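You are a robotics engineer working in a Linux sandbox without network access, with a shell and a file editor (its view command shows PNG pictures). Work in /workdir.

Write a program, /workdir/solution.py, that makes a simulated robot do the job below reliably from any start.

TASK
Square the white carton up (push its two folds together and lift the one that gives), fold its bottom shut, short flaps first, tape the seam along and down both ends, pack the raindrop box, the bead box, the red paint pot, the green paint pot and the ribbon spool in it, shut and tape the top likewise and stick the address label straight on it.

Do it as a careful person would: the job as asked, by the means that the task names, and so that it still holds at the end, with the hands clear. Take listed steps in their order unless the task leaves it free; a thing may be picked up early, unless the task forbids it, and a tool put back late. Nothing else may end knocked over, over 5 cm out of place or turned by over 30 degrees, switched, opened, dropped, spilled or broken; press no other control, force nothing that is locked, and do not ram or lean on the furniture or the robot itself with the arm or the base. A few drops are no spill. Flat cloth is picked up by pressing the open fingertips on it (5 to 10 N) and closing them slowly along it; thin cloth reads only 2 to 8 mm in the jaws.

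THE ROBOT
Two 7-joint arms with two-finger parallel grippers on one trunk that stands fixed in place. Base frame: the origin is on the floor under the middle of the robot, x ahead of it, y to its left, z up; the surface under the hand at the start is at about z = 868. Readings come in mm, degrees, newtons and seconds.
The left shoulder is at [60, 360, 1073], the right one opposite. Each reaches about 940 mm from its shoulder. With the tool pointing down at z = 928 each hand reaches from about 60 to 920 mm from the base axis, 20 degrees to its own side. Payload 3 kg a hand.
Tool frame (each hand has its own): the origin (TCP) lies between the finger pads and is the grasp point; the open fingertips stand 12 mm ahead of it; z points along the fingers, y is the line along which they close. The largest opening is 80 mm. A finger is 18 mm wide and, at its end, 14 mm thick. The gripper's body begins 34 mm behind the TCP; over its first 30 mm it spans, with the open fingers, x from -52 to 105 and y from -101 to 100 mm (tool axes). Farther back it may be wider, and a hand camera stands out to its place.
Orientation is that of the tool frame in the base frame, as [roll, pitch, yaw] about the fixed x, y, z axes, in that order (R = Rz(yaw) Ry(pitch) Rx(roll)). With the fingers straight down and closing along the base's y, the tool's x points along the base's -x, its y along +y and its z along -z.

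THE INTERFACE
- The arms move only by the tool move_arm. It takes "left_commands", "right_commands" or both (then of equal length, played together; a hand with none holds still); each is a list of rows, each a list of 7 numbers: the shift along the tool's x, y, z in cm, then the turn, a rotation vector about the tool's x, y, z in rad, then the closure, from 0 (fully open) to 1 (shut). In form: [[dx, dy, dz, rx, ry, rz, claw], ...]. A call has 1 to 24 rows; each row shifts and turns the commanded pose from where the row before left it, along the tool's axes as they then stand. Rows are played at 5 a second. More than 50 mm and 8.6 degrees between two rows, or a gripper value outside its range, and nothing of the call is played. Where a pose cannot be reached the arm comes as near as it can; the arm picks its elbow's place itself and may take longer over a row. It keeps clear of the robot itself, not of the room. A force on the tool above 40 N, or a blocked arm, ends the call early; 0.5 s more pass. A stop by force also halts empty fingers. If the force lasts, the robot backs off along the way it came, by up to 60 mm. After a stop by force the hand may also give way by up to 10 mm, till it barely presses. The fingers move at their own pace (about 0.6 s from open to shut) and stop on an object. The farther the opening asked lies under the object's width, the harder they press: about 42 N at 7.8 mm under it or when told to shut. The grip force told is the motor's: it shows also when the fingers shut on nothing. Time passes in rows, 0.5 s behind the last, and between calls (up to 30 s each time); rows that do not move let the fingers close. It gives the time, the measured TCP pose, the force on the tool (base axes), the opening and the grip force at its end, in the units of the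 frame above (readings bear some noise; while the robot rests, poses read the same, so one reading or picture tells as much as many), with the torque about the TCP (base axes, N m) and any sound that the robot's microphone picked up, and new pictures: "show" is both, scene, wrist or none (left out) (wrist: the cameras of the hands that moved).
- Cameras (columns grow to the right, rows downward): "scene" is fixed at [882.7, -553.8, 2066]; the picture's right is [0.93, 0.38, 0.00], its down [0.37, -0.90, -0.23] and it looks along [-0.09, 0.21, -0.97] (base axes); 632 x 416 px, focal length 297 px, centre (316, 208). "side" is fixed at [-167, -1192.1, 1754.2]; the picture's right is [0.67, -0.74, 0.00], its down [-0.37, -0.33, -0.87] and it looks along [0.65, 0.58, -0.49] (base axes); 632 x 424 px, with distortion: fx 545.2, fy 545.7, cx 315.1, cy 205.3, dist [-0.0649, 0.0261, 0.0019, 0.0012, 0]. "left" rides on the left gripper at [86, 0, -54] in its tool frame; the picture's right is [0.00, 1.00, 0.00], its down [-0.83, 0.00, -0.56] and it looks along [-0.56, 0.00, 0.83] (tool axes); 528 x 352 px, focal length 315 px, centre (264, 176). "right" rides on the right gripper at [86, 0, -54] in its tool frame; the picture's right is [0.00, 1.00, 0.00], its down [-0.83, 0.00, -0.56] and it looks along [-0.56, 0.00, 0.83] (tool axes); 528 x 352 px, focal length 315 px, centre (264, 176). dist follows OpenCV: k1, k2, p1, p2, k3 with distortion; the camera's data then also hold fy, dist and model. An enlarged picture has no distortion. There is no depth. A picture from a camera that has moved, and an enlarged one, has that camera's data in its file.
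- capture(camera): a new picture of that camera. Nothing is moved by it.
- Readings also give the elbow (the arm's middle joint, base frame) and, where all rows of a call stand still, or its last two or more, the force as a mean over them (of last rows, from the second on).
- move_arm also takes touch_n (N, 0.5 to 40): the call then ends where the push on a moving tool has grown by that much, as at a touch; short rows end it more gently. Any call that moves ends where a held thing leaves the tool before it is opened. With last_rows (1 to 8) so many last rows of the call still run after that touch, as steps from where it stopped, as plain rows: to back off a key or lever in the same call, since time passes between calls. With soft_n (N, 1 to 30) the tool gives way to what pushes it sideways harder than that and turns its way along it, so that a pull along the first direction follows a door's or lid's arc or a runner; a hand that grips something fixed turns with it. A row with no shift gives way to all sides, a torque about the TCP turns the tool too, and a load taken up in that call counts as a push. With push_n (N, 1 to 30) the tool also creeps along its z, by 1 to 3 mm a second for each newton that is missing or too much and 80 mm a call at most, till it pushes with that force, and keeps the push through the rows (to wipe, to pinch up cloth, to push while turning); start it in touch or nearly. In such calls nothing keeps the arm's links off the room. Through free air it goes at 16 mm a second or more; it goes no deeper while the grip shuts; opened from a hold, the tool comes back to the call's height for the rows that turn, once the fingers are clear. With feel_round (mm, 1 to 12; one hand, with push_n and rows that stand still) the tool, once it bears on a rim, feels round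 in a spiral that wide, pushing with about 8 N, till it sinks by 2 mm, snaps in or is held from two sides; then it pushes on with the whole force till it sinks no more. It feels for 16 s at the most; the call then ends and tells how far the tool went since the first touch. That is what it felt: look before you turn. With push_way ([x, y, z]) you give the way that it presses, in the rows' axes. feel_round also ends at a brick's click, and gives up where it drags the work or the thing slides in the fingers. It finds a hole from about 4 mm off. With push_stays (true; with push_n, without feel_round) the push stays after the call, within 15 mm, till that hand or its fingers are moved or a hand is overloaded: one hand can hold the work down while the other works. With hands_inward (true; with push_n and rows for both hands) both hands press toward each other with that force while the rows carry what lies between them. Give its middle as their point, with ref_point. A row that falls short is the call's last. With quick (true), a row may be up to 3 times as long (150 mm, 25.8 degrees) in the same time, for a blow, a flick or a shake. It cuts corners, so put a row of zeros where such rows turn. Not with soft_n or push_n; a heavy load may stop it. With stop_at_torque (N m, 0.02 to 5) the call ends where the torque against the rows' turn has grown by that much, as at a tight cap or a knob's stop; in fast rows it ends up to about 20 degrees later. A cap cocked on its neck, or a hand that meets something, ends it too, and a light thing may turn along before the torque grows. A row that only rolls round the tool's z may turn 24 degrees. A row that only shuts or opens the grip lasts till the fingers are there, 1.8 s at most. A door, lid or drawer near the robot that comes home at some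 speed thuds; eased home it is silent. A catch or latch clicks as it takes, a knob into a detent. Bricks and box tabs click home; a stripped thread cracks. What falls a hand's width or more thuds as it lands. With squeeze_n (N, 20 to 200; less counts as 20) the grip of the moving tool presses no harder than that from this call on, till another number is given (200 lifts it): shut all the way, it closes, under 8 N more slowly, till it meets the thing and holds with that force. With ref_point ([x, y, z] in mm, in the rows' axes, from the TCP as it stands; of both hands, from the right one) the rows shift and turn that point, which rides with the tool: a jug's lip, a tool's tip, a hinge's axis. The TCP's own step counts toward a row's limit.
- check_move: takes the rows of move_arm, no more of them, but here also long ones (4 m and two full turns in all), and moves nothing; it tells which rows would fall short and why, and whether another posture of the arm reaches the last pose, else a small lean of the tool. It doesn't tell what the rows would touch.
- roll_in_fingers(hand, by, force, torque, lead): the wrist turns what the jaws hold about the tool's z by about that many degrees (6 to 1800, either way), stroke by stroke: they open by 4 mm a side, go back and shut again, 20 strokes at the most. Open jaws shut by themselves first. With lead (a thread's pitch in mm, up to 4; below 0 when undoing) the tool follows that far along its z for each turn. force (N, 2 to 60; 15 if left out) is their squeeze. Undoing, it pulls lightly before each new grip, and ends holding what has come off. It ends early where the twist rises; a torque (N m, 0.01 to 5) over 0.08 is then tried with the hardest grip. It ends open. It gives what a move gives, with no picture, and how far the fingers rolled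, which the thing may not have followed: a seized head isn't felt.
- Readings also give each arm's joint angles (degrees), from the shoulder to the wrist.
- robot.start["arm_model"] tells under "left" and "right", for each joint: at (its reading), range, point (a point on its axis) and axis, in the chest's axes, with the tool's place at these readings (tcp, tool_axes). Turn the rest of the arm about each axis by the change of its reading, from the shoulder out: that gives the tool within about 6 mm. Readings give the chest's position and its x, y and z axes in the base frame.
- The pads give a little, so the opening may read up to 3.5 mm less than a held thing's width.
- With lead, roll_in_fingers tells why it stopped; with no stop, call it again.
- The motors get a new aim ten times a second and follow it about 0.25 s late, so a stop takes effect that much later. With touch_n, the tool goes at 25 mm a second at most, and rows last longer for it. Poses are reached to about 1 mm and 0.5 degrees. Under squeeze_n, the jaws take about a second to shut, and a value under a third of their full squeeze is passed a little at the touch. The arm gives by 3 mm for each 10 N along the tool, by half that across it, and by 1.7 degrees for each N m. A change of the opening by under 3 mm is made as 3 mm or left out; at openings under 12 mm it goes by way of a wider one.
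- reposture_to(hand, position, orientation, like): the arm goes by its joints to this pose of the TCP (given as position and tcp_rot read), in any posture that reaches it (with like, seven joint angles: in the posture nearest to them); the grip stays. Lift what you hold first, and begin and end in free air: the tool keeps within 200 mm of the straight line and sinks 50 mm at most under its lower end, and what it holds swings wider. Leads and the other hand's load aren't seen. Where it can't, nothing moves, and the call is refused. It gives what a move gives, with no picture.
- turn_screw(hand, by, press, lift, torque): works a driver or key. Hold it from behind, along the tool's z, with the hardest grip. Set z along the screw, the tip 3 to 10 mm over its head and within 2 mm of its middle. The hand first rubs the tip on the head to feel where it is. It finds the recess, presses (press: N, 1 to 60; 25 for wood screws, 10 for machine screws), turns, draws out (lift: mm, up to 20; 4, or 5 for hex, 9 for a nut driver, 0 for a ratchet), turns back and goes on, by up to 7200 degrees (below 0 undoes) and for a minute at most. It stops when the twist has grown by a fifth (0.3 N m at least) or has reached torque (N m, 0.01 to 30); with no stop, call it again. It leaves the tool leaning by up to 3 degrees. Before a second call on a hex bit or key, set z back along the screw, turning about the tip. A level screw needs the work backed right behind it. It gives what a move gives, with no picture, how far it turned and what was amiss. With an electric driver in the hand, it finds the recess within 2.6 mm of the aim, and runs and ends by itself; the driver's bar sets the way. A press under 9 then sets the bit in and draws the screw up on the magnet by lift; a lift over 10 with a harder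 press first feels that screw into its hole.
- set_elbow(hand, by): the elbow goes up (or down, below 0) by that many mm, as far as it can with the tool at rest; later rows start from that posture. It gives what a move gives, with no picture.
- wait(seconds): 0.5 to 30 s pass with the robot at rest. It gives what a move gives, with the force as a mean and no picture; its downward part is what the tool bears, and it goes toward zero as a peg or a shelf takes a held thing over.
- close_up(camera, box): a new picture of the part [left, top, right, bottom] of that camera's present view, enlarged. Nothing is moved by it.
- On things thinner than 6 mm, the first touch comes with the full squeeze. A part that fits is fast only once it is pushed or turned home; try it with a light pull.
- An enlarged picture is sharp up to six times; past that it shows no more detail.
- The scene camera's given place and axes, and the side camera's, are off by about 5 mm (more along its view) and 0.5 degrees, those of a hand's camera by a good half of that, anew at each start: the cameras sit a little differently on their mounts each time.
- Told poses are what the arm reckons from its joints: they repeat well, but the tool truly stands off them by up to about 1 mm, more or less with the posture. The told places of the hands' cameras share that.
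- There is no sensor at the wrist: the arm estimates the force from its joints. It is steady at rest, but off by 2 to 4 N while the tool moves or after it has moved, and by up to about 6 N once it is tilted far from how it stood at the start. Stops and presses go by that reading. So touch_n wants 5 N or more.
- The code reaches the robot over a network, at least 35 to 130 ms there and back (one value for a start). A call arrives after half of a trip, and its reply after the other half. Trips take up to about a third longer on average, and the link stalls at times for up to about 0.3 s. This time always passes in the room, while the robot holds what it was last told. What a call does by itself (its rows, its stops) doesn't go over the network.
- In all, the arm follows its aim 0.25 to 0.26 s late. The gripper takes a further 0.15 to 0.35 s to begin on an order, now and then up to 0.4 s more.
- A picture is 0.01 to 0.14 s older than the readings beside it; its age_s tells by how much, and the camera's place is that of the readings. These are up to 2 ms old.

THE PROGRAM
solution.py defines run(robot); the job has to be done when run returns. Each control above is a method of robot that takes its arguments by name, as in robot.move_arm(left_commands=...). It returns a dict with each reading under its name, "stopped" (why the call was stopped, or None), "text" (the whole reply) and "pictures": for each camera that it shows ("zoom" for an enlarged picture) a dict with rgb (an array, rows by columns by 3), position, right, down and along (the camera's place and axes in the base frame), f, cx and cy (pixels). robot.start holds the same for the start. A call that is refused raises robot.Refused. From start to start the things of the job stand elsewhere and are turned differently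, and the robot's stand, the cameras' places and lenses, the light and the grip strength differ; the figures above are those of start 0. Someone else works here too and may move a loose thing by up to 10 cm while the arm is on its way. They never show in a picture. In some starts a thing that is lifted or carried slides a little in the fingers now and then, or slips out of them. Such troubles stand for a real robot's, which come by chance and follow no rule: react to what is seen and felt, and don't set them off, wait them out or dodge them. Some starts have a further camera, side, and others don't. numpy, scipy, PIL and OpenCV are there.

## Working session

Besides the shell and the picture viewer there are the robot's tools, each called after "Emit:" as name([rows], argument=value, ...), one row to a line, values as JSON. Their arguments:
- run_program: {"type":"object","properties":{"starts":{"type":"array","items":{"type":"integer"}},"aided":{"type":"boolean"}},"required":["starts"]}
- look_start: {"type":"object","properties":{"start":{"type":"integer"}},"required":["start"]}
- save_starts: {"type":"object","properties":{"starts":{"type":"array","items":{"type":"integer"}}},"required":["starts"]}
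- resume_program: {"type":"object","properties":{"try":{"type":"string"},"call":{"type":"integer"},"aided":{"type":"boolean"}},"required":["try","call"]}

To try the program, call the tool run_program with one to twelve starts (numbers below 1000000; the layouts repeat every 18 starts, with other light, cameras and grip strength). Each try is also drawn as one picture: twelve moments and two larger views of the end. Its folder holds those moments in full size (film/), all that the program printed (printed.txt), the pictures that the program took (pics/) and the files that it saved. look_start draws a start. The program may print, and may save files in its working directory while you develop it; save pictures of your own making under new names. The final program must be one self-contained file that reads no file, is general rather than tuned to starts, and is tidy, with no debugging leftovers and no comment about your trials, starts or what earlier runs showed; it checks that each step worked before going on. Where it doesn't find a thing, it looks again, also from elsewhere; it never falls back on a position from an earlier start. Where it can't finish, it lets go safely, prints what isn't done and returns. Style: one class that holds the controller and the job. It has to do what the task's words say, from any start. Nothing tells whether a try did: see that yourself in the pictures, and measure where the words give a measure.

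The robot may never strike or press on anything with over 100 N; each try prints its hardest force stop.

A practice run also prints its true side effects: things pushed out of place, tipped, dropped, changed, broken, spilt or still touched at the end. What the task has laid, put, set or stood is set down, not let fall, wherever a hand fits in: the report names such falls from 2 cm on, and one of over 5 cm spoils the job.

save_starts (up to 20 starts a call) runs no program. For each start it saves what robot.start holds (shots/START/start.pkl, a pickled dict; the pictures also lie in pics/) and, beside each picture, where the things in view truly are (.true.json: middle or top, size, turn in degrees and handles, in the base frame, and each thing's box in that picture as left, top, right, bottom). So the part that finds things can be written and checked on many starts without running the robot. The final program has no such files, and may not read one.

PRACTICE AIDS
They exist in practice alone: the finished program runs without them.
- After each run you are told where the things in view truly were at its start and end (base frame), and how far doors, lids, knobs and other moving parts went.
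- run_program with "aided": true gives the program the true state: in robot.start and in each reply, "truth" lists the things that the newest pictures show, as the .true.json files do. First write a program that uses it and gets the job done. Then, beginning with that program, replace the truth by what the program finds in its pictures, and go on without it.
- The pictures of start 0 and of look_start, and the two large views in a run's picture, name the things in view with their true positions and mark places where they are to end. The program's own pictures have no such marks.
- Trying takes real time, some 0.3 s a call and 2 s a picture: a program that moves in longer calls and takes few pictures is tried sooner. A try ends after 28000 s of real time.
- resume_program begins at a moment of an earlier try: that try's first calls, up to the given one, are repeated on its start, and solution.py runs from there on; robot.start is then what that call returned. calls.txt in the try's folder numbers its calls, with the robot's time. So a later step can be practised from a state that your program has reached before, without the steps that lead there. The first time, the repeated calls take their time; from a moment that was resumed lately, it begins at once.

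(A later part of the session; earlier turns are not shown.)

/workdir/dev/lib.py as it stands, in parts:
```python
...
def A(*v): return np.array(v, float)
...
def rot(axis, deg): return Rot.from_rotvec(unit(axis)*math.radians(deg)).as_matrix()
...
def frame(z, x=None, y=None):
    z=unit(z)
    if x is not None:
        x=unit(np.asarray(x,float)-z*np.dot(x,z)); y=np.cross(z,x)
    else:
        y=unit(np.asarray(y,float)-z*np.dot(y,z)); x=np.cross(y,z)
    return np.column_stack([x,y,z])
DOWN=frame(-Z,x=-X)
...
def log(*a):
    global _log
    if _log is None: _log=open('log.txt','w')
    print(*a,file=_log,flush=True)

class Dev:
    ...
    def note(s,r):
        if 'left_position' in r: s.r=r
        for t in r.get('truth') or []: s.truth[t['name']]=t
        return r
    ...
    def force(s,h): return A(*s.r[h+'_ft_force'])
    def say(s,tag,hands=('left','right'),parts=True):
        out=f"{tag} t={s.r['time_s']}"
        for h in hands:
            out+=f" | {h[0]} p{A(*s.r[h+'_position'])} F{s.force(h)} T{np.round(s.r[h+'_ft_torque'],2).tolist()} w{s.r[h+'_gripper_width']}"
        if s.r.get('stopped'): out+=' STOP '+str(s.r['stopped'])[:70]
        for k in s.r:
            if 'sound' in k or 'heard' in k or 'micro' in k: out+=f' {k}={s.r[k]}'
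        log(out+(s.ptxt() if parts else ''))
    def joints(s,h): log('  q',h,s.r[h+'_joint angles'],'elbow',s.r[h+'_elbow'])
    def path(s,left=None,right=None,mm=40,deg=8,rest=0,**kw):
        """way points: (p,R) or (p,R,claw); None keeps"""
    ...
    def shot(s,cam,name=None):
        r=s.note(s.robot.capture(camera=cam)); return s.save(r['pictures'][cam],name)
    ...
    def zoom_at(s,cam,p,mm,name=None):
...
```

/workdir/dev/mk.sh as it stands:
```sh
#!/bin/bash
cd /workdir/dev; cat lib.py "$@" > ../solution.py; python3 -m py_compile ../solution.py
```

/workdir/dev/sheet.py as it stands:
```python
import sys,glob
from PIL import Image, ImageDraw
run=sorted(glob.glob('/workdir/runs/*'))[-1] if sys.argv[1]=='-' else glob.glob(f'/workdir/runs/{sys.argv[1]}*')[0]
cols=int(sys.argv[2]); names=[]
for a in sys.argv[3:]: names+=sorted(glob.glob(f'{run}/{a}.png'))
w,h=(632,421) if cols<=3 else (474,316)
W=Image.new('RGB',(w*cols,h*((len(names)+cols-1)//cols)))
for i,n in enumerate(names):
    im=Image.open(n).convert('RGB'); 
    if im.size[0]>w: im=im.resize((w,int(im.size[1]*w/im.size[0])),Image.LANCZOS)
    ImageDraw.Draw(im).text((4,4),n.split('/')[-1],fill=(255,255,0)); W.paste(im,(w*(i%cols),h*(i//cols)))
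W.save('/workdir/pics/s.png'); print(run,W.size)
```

View /workdir/runs/012_start8/a1.png

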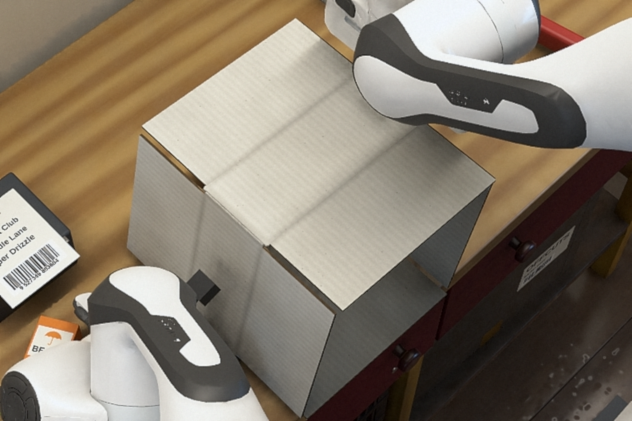

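```bash
cd /workdir/dev; cat > e9.py <<'E'
def run(robot):
    d=Dev(robot); d.shot('scene')
    C=A(*d.truth['white carton']['centre']); x=C[0]; y=C[1]
    LU=frame(-Y,x=Z); RU=frame(Y,x=Z); LF=frame(-Y,x=-X); RF=frame(Y,x=-X)
    d.path(left=[(A(x,y+170,925),None),(A(x,y+170,985),LU),(None,LF,0.0)]); d.say('left'); d.joints('left')
    d.path(right=[(A(x,y-135,1050),None,1.0),(A(x,y-138,1050),DOWN),(A(x,y-136,1030),rot(X,45)@DOWN),(A(x,y-134,1000),RF),(A(x,y-134,985),RF,0.0)]); d.say('right'); d.joints('right')
    d.zoom_at('side',A(x,y,950),700,'a1')
    d.path(left=[(A(x,y+132,985),)],right=[(A(x,y-132,985),)],mm=10); d.say('near')
    for i in range(8):
        f=(d.force('left')[1]-d.force('right')[1])/2
        if f>7: break
        d.path(left=[(d.cmd['left'][0]+A(0,-.7,0),)],right=[(d.cmd['right'][0]+A(0,.7,0),)]); d.say('sq')
    up=A(0,0,130)
    d.path(left=[(d.cmd['left'][0]+up,)],right=[(d.cmd['right'][0]+up,)],mm=20); d.say('up')
    d.path(left=[(None,LU)],right=[(None,RU)],deg=6); d.say('turned'); d.joints('left'); d.joints('right')
    d.zoom_at('side',A(x,y,1000),700,'a2')
    dn=A(0,0,1016-1115)
    d.path(left=[(d.cmd['left'][0]+dn,)],right=[(d.cmd['right'][0]+dn,)],mm=20); d.say('down')
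    log(d.truth['white carton'])
    d.zoom_at('side',A(x,y,1000),700,'a3')
E
./mk.sh e9.py
```

```text
(no output)
```

Emit:
resume_program(try="012_start8", call=35, aided=true)

```text
start 8: the program ran to its end; ended at 72 s after 19 calls; force stops 0; side effects: order carton right is still touched; order carton left is still touched; picture: runs/018_start8/film.png
truly, at the start (base frame, mm): white carton middle [560.0, -280.0, 870.0], turned -90.0 degrees; raindrop box middle [450.0, 10.0, 884.0], turned -150.0 degrees; white carton inside top [520.0, -280.0, 971.0], turned -90.0 degrees; bead box middle [606.0, -15.0, 885.0], turned -148.0 degrees; red paint pot middle [426.0, 121.0, 890.0], turned 10.0 degrees; green paint pot middle [607.0, 82.0, 890.0], turned 20.0 degrees; ribbon spool middle [508.0, 117.0, 881.0], turned 32.0 degrees; address label middle [708.0, -50.0, 943.0], turned -90.0 degrees; white carton left bottom flap middle [468.0, -265.0, 877.0], turned to 0.0 degrees (shut 90.0, open 0.0); white carton back bottom flap middle [464.0, -480.0, 881.0], turned to 0.0 degrees (shut 90.0, open 0.0); white carton front bottom flap middle [464.0, -280.0, 870.0], turned to 0.0 degrees (shut 90.0, open 0.0); white carton left wall middle [560.0, -265.0, 877.0], turned to 2.0 degrees (shut 90.0, open 0.0); white carton back wall middle [560.0, -480.0, 881.0], turned to 178.0 degrees (shut 90.0, open 0.0); white carton left top flap middle [652.0, -265.0, 877.0], turned to 0.0 degrees (shut 90.0, open 0.0); white carton back top flap middle [656.0, -480.0, 881.0], turned to 0.0 degrees (shut 90.0, open 0.0); white carton front top flap middle [656.0, -280.0, 870.0], turned to 0.0 degrees (shut 90.0, open 0.0)
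truly, at the end (base frame, mm): white carton middle [389.0, -291.0, 1015.0], turned -89.0 degrees; raindrop box middle [513.0, -7.0, 884.0], turned -142.0 degrees; white carton inside top [491.0, -290.0, 1055.0], turned -89.0 degrees; bead box middle [606.0, -15.0, 885.0], turned -148.0 degrees; red paint pot middle [426.0, 121.0, 890.0], turned 10.0 degrees; green paint pot middle [607.0, 82.0, 890.0], turned 20.0 degrees; ribbon spool middle [508.0, 117.0, 881.0], turned 32.0 degrees; address label middle [708.0, -50.0, 943.0], turned -90.0 degrees; white carton right wall middle [492.0, -408.0, 1016.0], turned to 89.3 degrees (shut 90.0, open 0.0); white carton left wall middle [490.0, -174.0, 1015.0], turned to 89.3 degrees (shut 90.0, open 0.0); white carton right bottom flap middle [492.0, -407.0, 1108.0], turned to -0.0 degrees (shut 90.0, open 0.0); white carton left top flap middle [490.0, -175.0, 922.0], turned to 0.0 degrees (shut 90.0, open 0.0); white carton right top flap middle [492.0, -408.0, 923.0], turned to -0.0 degrees (shut 90.0, open 0.0); white carton left bottom flap middle [490.0, -174.0, 1107.0], turned to 0.0 degrees (shut 90.0, open 0.0); white carton back wall middle [593.0, -291.0, 1015.0], turned to 90.7 degrees (shut 90.0, open 0.0); white carton back bottom flap middle [593.0, -291.0, 1111.0], turned to 0.0 degrees (shut 90.0, open 0.0)
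truly, parts that move: white carton left bottom flap turns from 90 (shut) to 0 (open) degrees: 0 at the start, 0 to 0 on the way, 0 at the end; white carton back bottom flap turns from 90 (shut) to 0 (open) degrees: 0 at the start, 0 to 0 on the way, 0 at the end; white carton front bottom flap turns from 90 (shut) to 0 (open) degrees: 0 at the start, 0 to 0.1 on the way, 0.1 at the end; white carton left wall turns from 90 (shut) to 0 (open) degrees: 2 at the start, 2 to 123.6 on the way, 89.3 at the end; white carton back wall turns from 90 (shut) to 0 (open) degrees: 178 at the start, 56.4 to 178 on the way, 90.7 at the end; white carton left top flap turns from 90 (shut) to 0 (open) degrees: 0 at the start, 0 to 0 on the way, 0 at the end; white carton back top flap turns from 90 (shut) to 0 (open) degrees: 0 at the start, 0 to 0 on the way, 0 at the end; white carton front top flap turns from 90 (shut) to 0 (open) degrees: 0 at the start, 0 to 0 on the way, 0 at the end
```

```bash
cd /workdir/dev; ./L; python3 sheet.py - 3 'a?'
```

```text
left t=51.1 | l p[ 504. -122.3 990.3] F[-6.7 2.4 19.3] w79.9 | r p[ 504.2 -422.9 1061.7] F[ 0.6 -1.9 -0.6] w40.0 | C[505.0, -290.0, 870.0] y-90.0 t0 lw=88 bw=92
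 q left [-87.6, -39.4, 118.4, 125.7, 137.2, 89.6, -43.5] elbow [123.1, 125.9, 1291.9]
right t=58.0 | l p[ 505.2 -121.7 990.7] F[-2.3 1.2 17.6] w79.9 | r p[ 505.2 -425. 985.1] F[ 1.6 1.9 -2.2] w79.6 | C[506.0, -282.0, 870.0] y-90.0 t0 lw=85 bw=95
 q right [-17.4, 24.5, -17.8, 121.7, 64.5, 114.2, -62.8] elbow [246.1, -445.0, 1328.1]
near t=59.6 | l p[ 506.2 -157.6 987.7] F[ 0.2 5.6 10.6] w79.6 | r p[ 505.3 -422.3 985.7] F[ 1.7 1.4 -3. ] w79.6 | C[506.0, -282.0, 870.0] y-90.0 t0 lw=86 bw=94
sq t=60.4 | l p[ 506.1 -157.7 987.8] F[-0.4 5. 10.9] w79.9 | r p[ 505.3 -422.4 985.6] F[ 1.7 1.2 -2.8] w79.6 | C[506.0, -282.0, 870.0] y-90.0 t0 lw=86 bw=94
sq t=61.1 | l p[ 506.4 -158.1 987.7] F[-0.5 7. 10.7] w79.9 | r p[ 505.5 -421.8 985.1] F[ 2. 0.4 -0.8] w79.9 | C[506.0, -283.0, 870.0] y-90.0 t0 lw=87 bw=93
sq t=61.9 | l p[ 506.2 -158.6 987.9] F[-0.4 6.4 10.6] w79.9 | r p[ 505.4 -420.8 985.4] F[ 1.6 0.2 -1.4] w79.6 | C[506.0, -284.0, 870.0] y-90.0 t0 lw=87 bw=93
sq t=62.6 | l p[ 506.4 -159. 987.9] F[-0.8 7.1 11. ] w79.9 | r p[ 505.4 -421. 985.5] F[ 1.8 -0.4 -1.9] w79.6 | C[506.0, -284.0, 870.0] y-90.0 t0 lw=88 bw=92
sq t=63.4 | l p[ 506.5 -159.2 987.9] F[-0.4 8.3 11.1] w79.9 | r p[ 505.5 -421. 985.5] F[ 1.7 -1.9 -2.4] w79.6 | C[506.0, -285.0, 870.0] y-90.0 t0 lw=88 bw=92
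sq t=64.1 | l p[ 506.9 -159.4 987.9] F[-0.8 10.2 11.3] w79.9 | r p[ 505.2 -421.1 985.3] F[ 2.1 -3.8 -0.4] w79.9 | C[506.0, -285.0, 870.0] y-90.0 t0 lw=88 bw=92
sq t=64.9 | l p[ 507. -159.6 988. ] F[-0.7 10. 11.5] w79.9 | r p[ 505.6 -421.1 985.5] F[ 1.9 -4.4 -1.9] w79.6 | C[507.0, -286.0, 870.0] y-90.0 t0 lw=88 bw=92
up t=66.8 | l p[ 506.7 -160.6 1113.5] F[ 0.7 7.9 -3.1] w79.9 | r p[ 506. -421. 1114.9] F[ 1.1 -4.9 -3.4] w79.6 | C[506.0, -291.0, 997.0] y-90.0 t1 lw=89 bw=91
turned t=70.4 | l p[ 506.6 -160.5 1113.7] F[ 0. 8.5 -1.4] w79.9 | r p[ 505.7 -420.9 1115.4] F[ 0.9 -5.9 -2.5] w79.6 | C[390.0, -291.0, 1115.0] y-90.0 t91 lw=90 bw=90
 q left [-88.9, -21.6, 122.9, 118.8, 126.6, 73.8, 49.5] elbow [125.9, 201.0, 1350.2]
 q right [-15.5, 9.0, -20.1, 122.9, 66.6, 117.5, 41.9] elbow [174.1, -421.1, 1373.0]
down t=72.1 | l p[ 505.9 -160.5 1015. ] F[-1.1 9.3 0.4] w79.9 | r p[ 505.5 -420.8 1016.6] F[ 1.2 -5.5 -1.7] w79.6 | C[389.0, -291.0, 1016.0] y-89.0 t90 lw=89 bw=91
{'name': 'white carton', 'centre': [389.0, -291.0, 1016.0], 'size': [230.0, 91.0, 4.0], 'yaw': -89.0, 'tilt': 90, 'foot_top_z': [969.0, 1062.0]}
/workdir/runs/018_start8 (1896, 421)
```

View /workdir/pics/s.png

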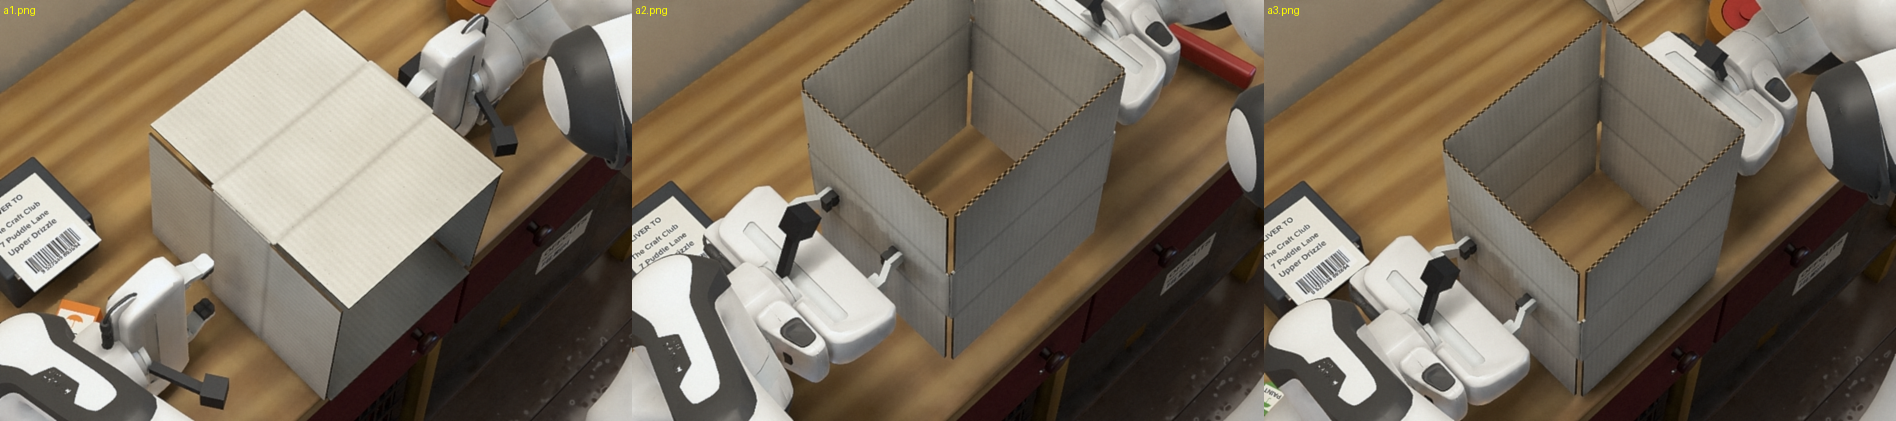

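```bash
cd /workdir/dev
cat > e10.py <<'E'
def run(robot):
    d=Dev(robot); d.shot('scene')
    def both(v,**kw): d.path(left=[(d.cmd['left'][0]+v,)],right=[(d.cmd['right'][0]+v,)],**kw)
    both(A(50,0,5)); 
    for i in range(8):
        both(A(0,0,-1.5)); d.say('dn')
        if d.force('left')[2]+d.force('right')[2]>3: break
    d.path(left=[(d.cmd['left'][0]+A(0,8,0),)],right=[(d.cmd['right'][0]+A(0,-8,0),)],mm=4); d.say('rel')
    d.path(left=[(d.cmd['left'][0]+A(0,60,0),)],right=[(d.cmd['right'][0]+A(0,-60,0),)],mm=20); d.say('rel')
    d.note(robot.wait(seconds=5)); d.say('wait')
    d.zoom_at('side',A(540,-290,1000),700,'a1')
    d.zoom_at('scene',A(540,-290,1000),700,'a2')
    for n,t in d.truth.items():
        if 'flap' in n or 'wall' in n: log(n,t['centre'],t['pivot'],t['axis'])
E
./mk.sh e10.py
```

```text
(no output)
```

Emit:
resume_program(try="018_start8", call=54, aided=true)

```text
start 8: the program ran to its end; ended at 85 s after 14 calls; force stops 0; side effects: none; picture: runs/019_start8/film.png
truly, at the start (base frame, mm): white carton middle [560.0, -280.0, 870.0], turned -90.0 degrees; raindrop box middle [450.0, 10.0, 884.0], turned -150.0 degrees; white carton inside top [520.0, -280.0, 971.0], turned -90.0 degrees; bead box middle [606.0, -15.0, 885.0], turned -148.0 degrees; red paint pot middle [426.0, 121.0, 890.0], turned 10.0 degrees; green paint pot middle [607.0, 82.0, 890.0], turned 20.0 degrees; ribbon spool middle [508.0, 117.0, 881.0], turned 32.0 degrees; address label middle [708.0, -50.0, 943.0], turned -90.0 degrees; white carton left bottom flap middle [468.0, -265.0, 877.0], turned to 0.0 degrees (shut 90.0, open 0.0); white carton back bottom flap middle [464.0, -480.0, 881.0], turned to 0.0 degrees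 (shut 90.0, open 0.0); white carton front bottom flap middle [464.0, -280.0, 870.0], turned to 0.0 degrees (shut 90.0, open 0.0); white carton left wall middle [560.0, -265.0, 877.0], turned to 2.0 degrees (shut 90.0, open 0.0); white carton back wall middle [560.0, -480.0, 881.0], turned to 178.0 degrees (shut 90.0, open 0.0); white carton left top flap middle [652.0, -265.0, 877.0], turned to 0.0 degrees (shut 90.0, open 0.0); white carton back top flap middle [656.0, -480.0, 881.0], turned to 0.0 degrees (shut 90.0, open 0.0); white carton front top flap middle [656.0, -280.0, 870.0], turned to 0.0 degrees (shut 90.0, open 0.0)
truly, at the end (base frame, mm): white carton middle [439.0, -289.0, 1014.0], turned -88.0 degrees; raindrop box middle [513.0, -7.0, 884.0], turned -142.0 degrees; white carton inside top [540.0, -287.0, 1054.0], turned -88.0 degrees; bead box middle [606.0, -15.0, 885.0], turned -148.0 degrees; red paint pot middle [426.0, 121.0, 890.0], turned 10.0 degrees; green paint pot middle [607.0, 82.0, 890.0], turned 20.0 degrees; ribbon spool middle [508.0, 117.0, 881.0], turned 32.0 degrees; address label middle [708.0, -50.0, 943.0], turned -90.0 degrees; white carton right wall middle [544.0, -408.0, 1014.0], turned to 87.1 degrees (shut 90.0, open 0.0); white carton left wall middle [538.0, -175.0, 1014.0], turned to 87.1 degrees (shut 90.0, open 0.0); white carton right top flap middle [544.0, -408.0, 922.0], turned to -0.0 degrees (shut 90.0, open 0.0); white carton left top flap middle [538.0, -175.0, 922.0], turned to 0.0 degrees (shut 90.0, open 0.0); white carton right bottom flap middle [544.0, -408.0, 1107.0], turned to -0.0 degrees (shut 90.0, open 0.0); white carton left bottom flap middle [538.0, -175.0, 1107.0], turned to 0.0 degrees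 (shut 90.0, open 0.0); white carton back wall middle [642.0, -293.0, 1014.0], turned to 92.9 degrees (shut 90.0, open 0.0); label feeder middle [731.0, -50.0, 905.0], turned -90.0 degrees
truly, parts that move: white carton left bottom flap turns from 90 (shut) to 0 (open) degrees: 0 at the start, 0 to 0 on the way, 0 at the end; white carton back bottom flap turns from 90 (shut) to 0 (open) degrees: 0 at the start, 0 to 0 on the way, 0 at the end; white carton front bottom flap turns from 90 (shut) to 0 (open) degrees: 0 at the start, 0 to 0.1 on the way, 0.1 at the end; white carton left wall turns from 90 (shut) to 0 (open) degrees: 2 at the start, 2 to 89.5 on the way, 87.1 at the end; white carton back wall turns from 90 (shut) to 0 (open) degrees: 178 at the start, 90.5 to 178 on the way, 92.9 at the end; white carton left top flap turns from 90 (shut) to 0 (open) degrees: 0 at the start, 0 to 0 on the way, 0 at the end; white carton back top flap turns from 90 (shut) to 0 (open) degrees: 0 at the start, 0 to 1.1 on the way, 1 at the end; white carton front top flap turns from 90 (shut) to 0 (open) degrees: 0 at the start, 0 to 0 on the way, 0 at the end
```

```bash
cd /workdir/dev; ./L; python3 sheet.py - 3 'a?'; tail -3 ../runs/018_start8/calls.txt
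```

```text
dn t=73.9 | l p[ 555.7 -161.1 1018.5] F[-0.3 7.5 -1.5] w79.9 | r p[ 556. -421.2 1019.3] F[ 0.8 -5.2 -2.3] w79.6 | C[439.0, -291.0, 1019.0] y-89.0 t90 lw=89 bw=91
dn t=74.7 | l p[ 555.6 -160.9 1016.2] F[ 0.1 8.8 -1.3] w79.9 | r p[ 554.9 -421.3 1017.6] F[ 1.5 -6.1 -2. ] w79.6 | C[438.0, -291.0, 1017.0] y-90.0 t90 lw=89 bw=91
dn t=75.4 | l p[ 555.4 -160.8 1015.4] F[ 0.1 7. -0.3] w79.9 | r p[ 555.5 -421.3 1016. ] F[ 1.2 -4.8 -1.6] w79.6 | C[439.0, -291.0, 1016.0] y-89.0 t90 lw=89 bw=91
dn t=76.2 | l p[ 556.3 -160.7 1014.3] F[0. 8.4 1.6] w79.9 | r p[ 555.2 -421.2 1015.1] F[ 0.9 -6.3 0.2] w79.6 | C[439.0, -291.0, 1014.0] y-90.0 t90 lw=90 bw=90 btf=1
dn t=76.9 | l p[ 556. -160.7 1013.9] F[1.2 7.5 3.9] w79.9 | r p[ 555.1 -421.2 1014.9] F[ 0.2 -6.7 4. ] w79.6 | C[439.0, -291.0, 1014.0] y-90.0 t90 lw=90 bw=90 btf=1
rel t=77.8 | l p[ 555.1 -156.3 1012.7] F[ 0.4 0.2 -0.9] w79.9 | r p[ 555. -425.5 1014. ] F[-0.2 1.5 -0.5] w79.6 | C[439.0, -289.0, 1014.0] y-88.0 t90 lw=87 bw=93 btf=1
rel t=79.0 | l p[ 554.9 -96.4 1012.9] F[ 0.7 0.3 -1.4] w79.9 | r p[ 555.6 -486.3 1013.2] F[ 0.6 2. -0.8] w79.6 | C[439.0, -289.0, 1014.0] y-88.0 t90 lw=87 bw=93 btf=1
wait t=84.5 | l p[ 555. -96.6 1012.7] F[ 0.6 0.3 -1.2] w79.9 | r p[ 555.5 -486. 1013.4] F[ 0.3 1.8 -0.7] w79.6 | C[439.0, -289.0, 1014.0] y-88.0 t90 lw=87 bw=93 btf=1
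white carton right wall [544.0, -408.0, 1014.0] [444.0, -404.0, 1014.0] [0.0, 0.0, 1.0]
white carton left wall [538.0, -175.0, 1014.0] [637.0, -179.0, 1014.0] [0.0, 0.0, 1.0]
white carton right bottom flap [544.0, -408.0, 1107.0] [544.0, -408.0, 1056.0] [-1.0, 0.02, 0.0]
white carton left top flap [538.0, -175.0, 922.0] [538.0, -175.0, 973.0] [-1.0, 0.02, 0.0]
white carton right top flap [544.0, -408.0, 922.0] [544.0, -408.0, 973.0] [1.0, -0.02, 0.0]
white carton left bottom flap [538.0, -175.0, 1107.0] [538.0, -175.0, 1056.0] [1.0, -0.02, 0.0]
white carton back wall [642.0, -293.0, 1014.0] [644.0, -408.0, 1014.0] [0.0, 0.0, 1.0]
white carton back bottom flap [642.0, -293.0, 1111.0] [642.0, -293.0, 1060.0] [0.03, -1.0, 0.0]
white carton back top flap [642.0, -293.0, 918.0] [642.0, -293.0, 969.0] [-0.03, 1.0, 0.0]
/workdir/runs/019_start8 (1896, 421)
52 70.4 s close_up
53 72.1 s move_arm
54 72.2 s close_up
```

View /workdir/pics/s.png

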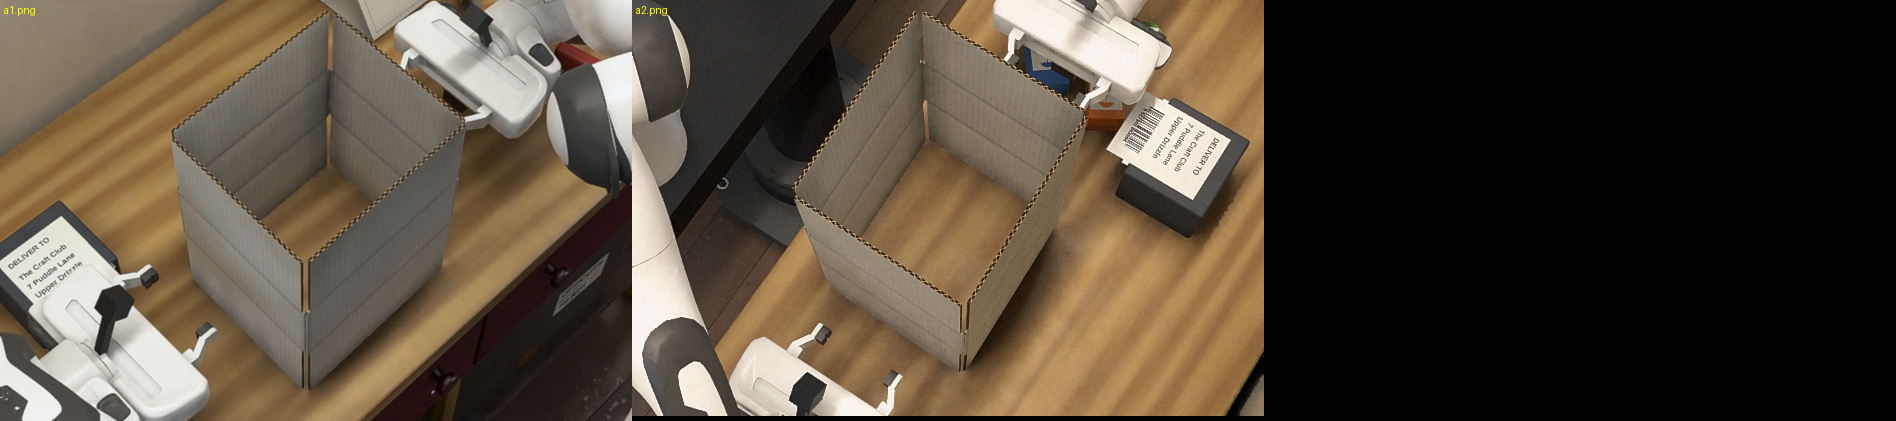

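```bash
cd /workdir/dev; cat > e11.py <<'E'
def run(robot):
    d=Dev(robot); d.shot('scene')
    c=A(541,-291.5,1056)
    def pose(sg,a,r=70,off=0,tilt=None):
        t=math.radians(a); u=A(0,-sg*math.sin(t),math.cos(t)); n=A(0,sg*math.cos(t),math.sin(t))
        tip=c+A(25,sg*116.5,0)+u*r+n*(4+off)
        b=math.radians(min(a,60) if tilt is None else tilt); z=A(0,-sg*math.cos(b),-math.sin(b))
        return tip-z*12,frame(z,x=-X),1.0
    d.path(left=[(d.cmd['left'][0]+A(0,0,100),None,1.),pose(1,0,off=20)],right=[(d.cmd['right'][0]+A(0,0,100),None,1.),pose(-1,0,off=20)]); d.say('at')
    for a in (15,30,45):
        d.path(left=[pose(1,a)],right=[pose(-1,a)],mm=8); d.say(f'a{a}')
    d.path(left=[pose(1,45,off=60)],right=[pose(-1,45,off=100)],mm=10); d.say('back')
    for a in (60,75,90):
        d.path(left=[pose(1,a-15),pose(1,a)],mm=8); d.say(f'a{a}',['left'])
    d.zoom_at('side',A(540,-290,1050),600,'a1')
    d.path(left=[pose(1,75),pose(1,60),pose(1,45,off=30)],mm=8); d.say('back',['left'])
    for a in (90,100,110,120):
        d.path(left=[pose(1,a-15,tilt=80),pose(1,a,tilt=80)],mm=8); d.say(f'a{a}',['left'])
        if d.r['stopped']: break
    d.zoom_at('side',A(540,-290,1050),600,'a2')
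    d.path(left=[pose(1,90,tilt=80),pose(1,60),pose(1,45,off=60)],mm=8); d.say('back',['left'])
    d.note(robot.wait(seconds=10)); d.say('wait')
    d.zoom_at('side',A(540,-290,1050),600,'a3')
E
./mk.sh e11.py; tail -1 ../runs/019_start8/calls.txt
```

```text
68 84.9 s close_up
```

Emit:
resume_program(try="019_start8", call=68, aided=true)

```text
start 8: the program ran to its end; ended at 126 s after 20 calls; force stops 0; side effects: none; picture: runs/020_start8/film.png
truly, at the start (base frame, mm): white carton middle [560.0, -280.0, 870.0], turned -90.0 degrees; raindrop box middle [450.0, 10.0, 884.0], turned -150.0 degrees; white carton inside top [520.0, -280.0, 971.0], turned -90.0 degrees; bead box middle [606.0, -15.0, 885.0], turned -148.0 degrees; red paint pot middle [426.0, 121.0, 890.0], turned 10.0 degrees; green paint pot middle [607.0, 82.0, 890.0], turned 20.0 degrees; ribbon spool middle [508.0, 117.0, 881.0], turned 32.0 degrees; address label middle [708.0, -50.0, 943.0], turned -90.0 degrees; white carton left bottom flap middle [468.0, -265.0, 877.0], turned to 0.0 degrees (shut 90.0, open 0.0); white carton back bottom flap middle [464.0, -480.0, 881.0], turned to 0.0 degrees (shut 90.0, open 0.0); white carton front bottom flap middle [464.0, -280.0, 870.0], turned to 0.0 degrees (shut 90.0, open 0.0); white carton left wall middle [560.0, -265.0, 877.0], turned to 2.0 degrees (shut 90.0, open 0.0); white carton back wall middle [560.0, -480.0, 881.0], turned to 178.0 degrees (shut 90.0, open 0.0); white carton left top flap middle [652.0, -265.0, 877.0], turned to 0.0 degrees (shut 90.0, open 0.0); white carton back top flap middle [656.0, -480.0, 881.0], turned to 0.0 degrees (shut 90.0, open 0.0); white carton front top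 flap middle [656.0, -280.0, 870.0], turned to 0.0 degrees (shut 90.0, open 0.0)
truly, at the end (base frame, mm): white carton middle [440.0, -294.0, 1014.0], turned -90.0 degrees; raindrop box middle [513.0, -7.0, 884.0], turned -142.0 degrees; white carton inside top [542.0, -295.0, 1054.0], turned -90.0 degrees; bead box middle [606.0, -15.0, 885.0], turned -148.0 degrees; red paint pot middle [426.0, 121.0, 890.0], turned 10.0 degrees; green paint pot middle [607.0, 82.0, 890.0], turned 20.0 degrees; ribbon spool middle [508.0, 117.0, 881.0], turned 32.0 degrees; address label middle [708.0, -50.0, 943.0], turned -90.0 degrees; white carton right bottom flap middle [541.0, -400.0, 1105.0], turned to 17.5 degrees (shut 90.0, open 0.0); white carton left bottom flap middle [540.0, -229.0, 1073.0], turned to 70.4 degrees (shut 90.0, open 0.0); white carton left wall middle [542.0, -181.0, 1014.0], turned to 87.8 degrees (shut 90.0, open 0.0); white carton back bottom flap middle [643.0, -303.0, 1111.0], turned to -0.2 degrees (shut 90.0, open 0.0); white carton right wall middle [541.0, -415.0, 1014.0], turned to 87.8 degrees (shut 90.0, open 0.0); white carton front bottom flap middle [439.0, -294.0, 1111.0], turned to -1.3 degrees (shut 90.0, open 0.0); white carton back wall middle [643.0, -303.0, 1014.0], turned to 92.2 degrees (shut 90.0, open 0.0); white carton left top flap middle [542.0, -181.0, 922.0], turned to 0.0 degrees (shut 90.0, open 0.0)
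truly, parts that move: white carton left bottom flap turns from 90 (shut) to 0 (open) degrees: 0 at the start, 0 to 134 on the way, 70.4 at the end; white carton back bottom flap turns from 90 (shut) to 0 (open) degrees: 0 at the start, -0.2 to 0 on the way, -0.2 at the end; white carton front bottom flap turns from 90 (shut) to 0 (open) degrees: 0 at the start, -4.5 to 0.1 on the way, -1.3 at the end; white carton left wall turns from 90 (shut) to 0 (open) degrees: 2 at the start, 2 to 89.5 on the way, 87.8 at the end; white carton back wall turns from 90 (shut) to 0 (open) degrees: 178 at the start, 90.5 to 178 on the way, 92.2 at the end; white carton left top flap turns from 90 (shut) to 0 (open) degrees: 0 at the start, 0 to 0 on the way, 0 at the end; white carton back top flap turns from 90 (shut) to 0 (open) degrees: 0 at the start, 0 to 1.1 on the way, 0.5 at the end; white carton front top flap turns from 90 (shut) to 0 (open) degrees: 0 at the start, 0 to 0 on the way, 0 at the end
```

```bash
cd /workdir/dev; ./L; python3 sheet.py - 3 'a?'
```

```text
at t=88.5 | l p[ 566.3 -138.6 1126.3] F[-0.1 2.1 -1.7] w0.0 | r p[ 565.5 -444.1 1126.5] F[ 0.5 2.5 -1.7] w0.0 | C[439.0, -289.0, 1014.0] y-88.0 t90 lw=87 bw=93
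a15 t=90.1 | l p[ 566. -175.9 1128.2] F[ 0.4 4.4 -0.9] w0.0 | r p[ 566.5 -407.9 1128.3] F[ 3.2 -1.6 -1.9] w0.0 | C[441.0, -286.0, 1014.0] y-89.0 t90 lw=86 rbf=12 lbf=12 bw=94
a30 t=91.2 | l p[ 566.9 -192.9 1125.2] F[-0.1 6.2 0.2] w0.0 | r p[ 566.1 -390.1 1125.4] F[ 1.2 -3.5 -3. ] w0.0 | C[440.0, -286.0, 1015.0] y-89.0 t90 lw=87 rbf=26 lbf=26 bw=93
a45 t=92.3 | l p[ 566.8 -210.7 1117.7] F[0.4 4.8 0.9] w0.0 | r p[ 566.5 -372.1 1118.6] F[ 1.1 -2.3 -1.6] w0.0 | C[440.0, -287.0, 1014.0] y-89.0 t90 lw=87 rbf=41 lbf=42 bw=93
back t=94.9 | l p[ 565.6 -170.1 1159.1] F[ 0.9 -0.1 -0.1] w0.0 | r p[ 566. -440.9 1187.7] F[ 2.2 2.5 -1.3] w0.0 | C[441.0, -290.0, 1014.0] y-88.0 t90 lw=84 rbf=18 lbf=18 bw=96
a60 t=97.7 | l p[ 566. -226.5 1108.3] F[0.6 1.4 7.3] w0.0 | C[442.0, -292.0, 1014.0] y-88.0 t90 lw=84 rbf=18 lbf=52 bw=96 fbf=-4
a75 t=99.0 | l p[ 565.5 -235.3 1093.5] F[ 1.3 -0.7 9.5] w0.0 | C[437.0, -293.0, 1014.0] y-90.0 t90 lw=87 rbf=18 lbf=68 bw=93 fbf=-3
a90 t=100.3 | l p[ 565.7 -239.2 1072.9] F[ 0. -1.4 6.1] w0.0 | C[434.0, -292.0, 1015.0] y-92.0 t90 lw=88 rbf=18 lbf=92 bw=92 fbf=-1
back t=103.7 | l p[ 565.6 -191.9 1138.2] F[ 1.6 0.1 -0.3] w0.0 | C[436.0, -291.0, 1014.0] y-91.0 t90 lw=87 rbf=18 lbf=47 bw=93 fbf=-1
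a90 t=106.8 | l p[ 565.7 -242.2 1074.9] F[ 1. -1.1 7.9] w0.0 | C[434.0, -298.0, 1014.0] y-92.0 t90 lw=88 rbf=18 lbf=86 bw=92 fbf=-2
a100 t=108.1 | l p[ 565.5 -241.7 1062.3] F[0.9 0.6 7.1] w0.0 | C[433.0, -298.0, 1014.0] y-92.0 t90 lw=88 rbf=18 lbf=102 bw=92 fbf=-1 btf=1
a110 t=109.5 | l p[ 566.2 -238.7 1051. ] F[1. 1.2 6.7] w0.0 | C[434.0, -298.0, 1014.0] y-92.0 t90 lw=88 rbf=18 lbf=119 bw=92 fbf=-1 btf=1
a120 t=110.8 | l p[ 565.9 -234.3 1039.3] F[ 1.9 -0.6 7.9] w0.0 | C[434.0, -298.0, 1014.0] y-91.0 t90 lw=88 rbf=18 lbf=134 bw=92 fbf=-1
back t=115.6 | l p[ 566. -169.9 1159.3] F[ 1.1 -0.9 -1.3] w0.0 | C[440.0, -294.0, 1014.0] y-90.0 t90 lw=88 rbf=18 lbf=70 bw=92 fbf=-1
wait t=126.1 | l p[ 566.3 -169.7 1159.2] F[ 1.1 -0.8 -1.3] w0.0 | r p[ 566. -441. 1188.1] F[ 2.1 2.2 -1.9] w0.0 | C[440.0, -294.0, 1014.0] y-90.0 t90 lw=88 rbf=18 lbf=70 bw=92 fbf=-1
/workdir/runs/020_start8 (1896, 421)
```

View /workdir/pics/s.png

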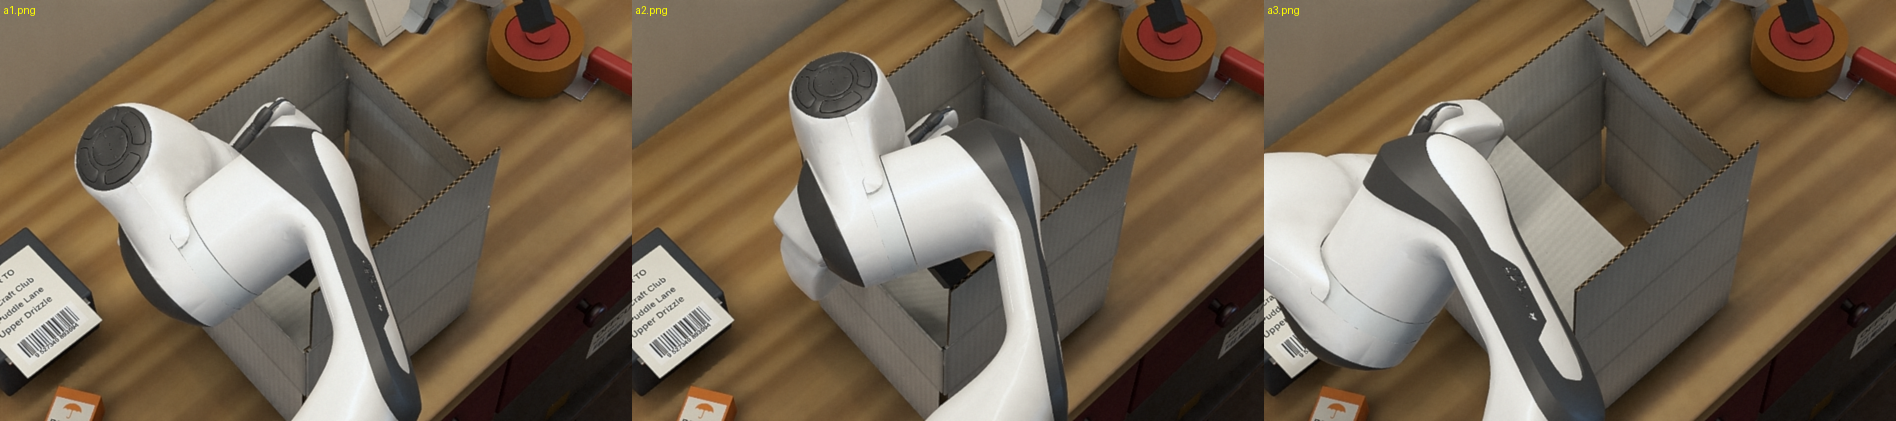

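```bash
cd /workdir/dev
cat > e12.py <<'E'
def run(robot):
    d=Dev(robot); d.shot('scene')
    c=A(541,-291.5,1056)
    def pose(sg,a,r=70,off=0,tilt=None):
        t=math.radians(a); u=A(0,-sg*math.sin(t),math.cos(t)); n=A(0,sg*math.cos(t),math.sin(t))
        tip=c+A(30,sg*116.5,0)+u*r+n*(4+off)
        b=math.radians(min(a,45) if tilt is None else tilt); z=A(0,-sg*math.cos(b),-math.sin(b))
        return tip-z*12,frame(z,x=-X),1.0
    d.path(left=[(d.cmd['left'][0]+A(0,0,100),None,1.),pose(1,0,off=20)],right=[(d.cmd['right'][0]+A(0,0,100),None,1.),pose(-1,0,off=20)]); d.say('at')
    for a in (15,30,45,60,75,90,105,115):
        d.path(left=[pose(1,a)],right=[pose(-1,a)],mm=8); d.say(f'a{a}')
    d.zoom_at('side',A(540,-290,1050),600,'a1')
    d.path(left=[pose(1,90),pose(1,60),pose(1,45,off=100)],right=[pose(-1,90),pose(-1,60),pose(-1,45,off=100)],mm=10); d.say('back')
    d.zoom_at('scene',A(540,-290,1050),400,'a2')
    d.zoom_at('side',A(540,-290,1050),500,'a3')
E
./mk.sh e12.py
```

```text
(no output)
```

Emit:
resume_program(try="019_start8", call=68, aided=true)

```text
start 8: the program ran to its end; ended at 103 s after 16 calls; force stops 0; side effects: none; picture: runs/021_start8/film.png
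truly, at the start (base frame, mm): white carton middle [560.0, -280.0, 870.0], turned -90.0 degrees; raindrop box middle [450.0, 10.0, 884.0], turned -150.0 degrees; white carton inside top [520.0, -280.0, 971.0], turned -90.0 degrees; bead box middle [606.0, -15.0, 885.0], turned -148.0 degrees; red paint pot middle [426.0, 121.0, 890.0], turned 10.0 degrees; green paint pot middle [607.0, 82.0, 890.0], turned 20.0 degrees; ribbon spool middle [508.0, 117.0, 881.0], turned 32.0 degrees; address label middle [708.0, -50.0, 943.0], turned -90.0 degrees; white carton left bottom flap middle [468.0, -265.0, 877.0], turned to 0.0 degrees (shut 90.0, open 0.0); white carton back bottom flap middle [464.0, -480.0, 881.0], turned to 0.0 degrees (shut 90.0, open 0.0); white carton front bottom flap middle [464.0, -280.0, 870.0], turned to 0.0 degrees (shut 90.0, open 0.0); white carton left wall middle [560.0, -265.0, 877.0], turned to 2.0 degrees (shut 90.0, open 0.0); white carton back wall middle [560.0, -480.0, 881.0], turned to 178.0 degrees (shut 90.0, open 0.0); white carton left top flap middle [652.0, -265.0, 877.0], turned to 0.0 degrees (shut 90.0, open 0.0); white carton back top flap middle [656.0, -480.0, 881.0], turned to 0.0 degrees (shut 90.0, open 0.0); white carton front top flap middle [656.0, -280.0, 870.0], turned to 0.0 degrees (shut 90.0, open 0.0)
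truly, at the end (base frame, mm): white carton middle [439.0, -287.0, 1014.0], turned -89.0 degrees; raindrop box middle [513.0, -7.0, 884.0], turned -142.0 degrees; white carton inside top [541.0, -285.0, 1054.0], turned -89.0 degrees; bead box middle [606.0, -15.0, 885.0], turned -148.0 degrees; red paint pot middle [426.0, 121.0, 890.0], turned 10.0 degrees; green paint pot middle [607.0, 82.0, 890.0], turned 20.0 degrees; ribbon spool middle [508.0, 117.0, 881.0], turned 32.0 degrees; address label middle [708.0, -50.0, 943.0], turned -90.0 degrees; white carton left bottom flap middle [538.0, -217.0, 1083.0], turned to 58.5 degrees (shut 90.0, open 0.0); white carton right bottom flap middle [544.0, -364.0, 1082.0], turned to 59.1 degrees (shut 90.0, open 0.0); white carton left wall middle [539.0, -174.0, 1014.0], turned to 87.0 degrees (shut 90.0, open 0.0); white carton right wall middle [543.0, -407.0, 1014.0], turned to 87.0 degrees (shut 90.0, open 0.0); white carton back bottom flap middle [644.0, -294.0, 1111.0], turned to -1.4 degrees (shut 90.0, open 0.0); white carton front bottom flap middle [438.0, -287.0, 1111.0], turned to -1.4 degrees (shut 90.0, open 0.0); white carton back wall middle [643.0, -294.0, 1014.0], turned to 93.0 degrees (shut 90.0, open 0.0); white carton left top flap middle [539.0, -174.0, 922.0], turned to 0.0 degrees (shut 90.0, open 0.0)
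truly, parts that move: white carton left bottom flap turns from 90 (shut) to 0 (open) degrees: 0 at the start, 0 to 108.4 on the way, 58.5 at the end; white carton back bottom flap turns from 90 (shut) to 0 (open) degrees: 0 at the start, -1.8 to 0 on the way, -1.4 at the end; white carton front bottom flap turns from 90 (shut) to 0 (open) degrees: 0 at the start, -1.8 to 0.1 on the way, -1.4 at the end; white carton left wall turns from 90 (shut) to 0 (open) degrees: 2 at the start, 2 to 88.1 on the way, 87 at the end; white carton back wall turns from 90 (shut) to 0 (open) degrees: 178 at the start, 91.9 to 178 on the way, 93 at the end; white carton left top flap turns from 90 (shut) to 0 (open) degrees: 0 at the start, 0 to 0 on the way, 0 at the end; white carton back top flap turns from 90 (shut) to 0 (open) degrees: 0 at the start, 0 to 0 on the way, 0 at the end; white carton front top flap turns from 90 (shut) to 0 (open) degrees: 0 at the start, 0 to 0 on the way, 0 at the end
```

```bash
cd /workdir/dev; ./L; python3 sheet.py - 3 'a?'; tail -1 $(ls -d ../runs/* | tail -1)/calls.txt
```

```text
at t=88.5 | l p[ 571.2 -138.4 1125.8] F[-0.2 1.9 -1.6] w0.0 | r p[ 570.7 -443.8 1126.7] F[ 0.3 2.7 -1.5] w0.0 | C[439.0, -289.0, 1014.0] y-88.0 t90 lw=87 bw=93
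a15 t=90.1 | l p[ 571.4 -175.6 1128.4] F[ 0.4 5. -0.3] w0.0 | r p[ 571.4 -407.5 1128. ] F[ 3.5 -1.7 -1.7] w0.0 | C[440.0, -282.0, 1015.0] y-89.0 t90 lw=84 rbf=12 lbf=12 bw=96
a30 t=91.2 | l p[ 571.6 -193.2 1125.3] F[-0.2 6. -0.7] w0.0 | r p[ 571.1 -390. 1125.4] F[ 1.2 -2.7 -2.9] w0.0 | C[439.0, -284.0, 1014.0] y-89.0 t90 lw=86 rbf=25 lbf=27 bw=94
a45 t=92.3 | l p[ 571.6 -210.6 1117.8] F[0.2 5.2 0.9] w0.0 | r p[ 571.2 -371.9 1118.3] F[ 0.4 -2.1 -1.5] w0.0 | C[439.0, -286.0, 1014.0] y-89.0 t90 lw=87 rbf=41 lbf=42 bw=93
a60 t=93.5 | l p[ 571.4 -222.1 1105.1] F[-0.7 6.9 2.5] w0.0 | r p[ 571.3 -360.3 1105.7] F[ 2.5 -3.4 0.3] w0.0 | C[439.0, -286.0, 1014.0] y-89.0 t90 lw=87 rbf=57 lbf=58 bw=93 bbf=-1 fbf=-1
a75 t=94.7 | l p[ 572. -230. 1089.6] F[1.4 6.8 5.5] w0.0 | r p[ 571. -352.9 1089.5] F[ 0.3 -5.4 2.9] w0.0 | C[439.0, -287.0, 1014.0] y-90.0 t90 lw=88 rbf=75 lbf=76 bw=92 bbf=-2 fbf=-2
a90 t=95.8 | l p[ 571.4 -235. 1071.8] F[1.6 3.2 4. ] w0.0 | r p[ 571. -348.9 1071.9] F[ 1.1 -3. 2.8] w0.0 | C[439.0, -288.0, 1014.0] y-90.0 t90 lw=88 rbf=94 lbf=94 bw=92 bbf=-2 fbf=-2
a105 t=96.9 | l p[ 571.5 -232.1 1064.7] F[ 2.3 2.2 27.2] w0.0 | r p[ 572. -350.2 1064. ] F[ 0. -2.5 25.6] w0.0 | C[440.0, -288.0, 1014.0] y-90.0 t90 lw=88 rbf=102 lbf=101 bw=92 bbf=-2 fbf=-2
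a115 t=97.9 | l p[ 572. -226.6 1058.8] F[ 1.4 2.5 38.4] w0.0 | r p[ 573. -354.8 1058. ] F[ 1.1 -1.1 38.9] w0.0 | C[441.0, -288.0, 1014.0] y-90.0 t90 lw=88 rbf=109 lbf=108 bw=92 bbf=-2 fbf=-2
back t=102.7 | l p[ 570.9 -142.3 1188. ] F[ 1.1 -0.4 0.4] w0.0 | r p[ 570.7 -441.1 1188.7] F[ 1. 1.3 -1.4] w0.0 | C[439.0, -287.0, 1014.0] y-89.0 t90 lw=87 rbf=59 lbf=58 bw=93 bbf=-1 fbf=-1
/workdir/runs/021_start8 (1896, 421)
84 103.0 s close_up
```

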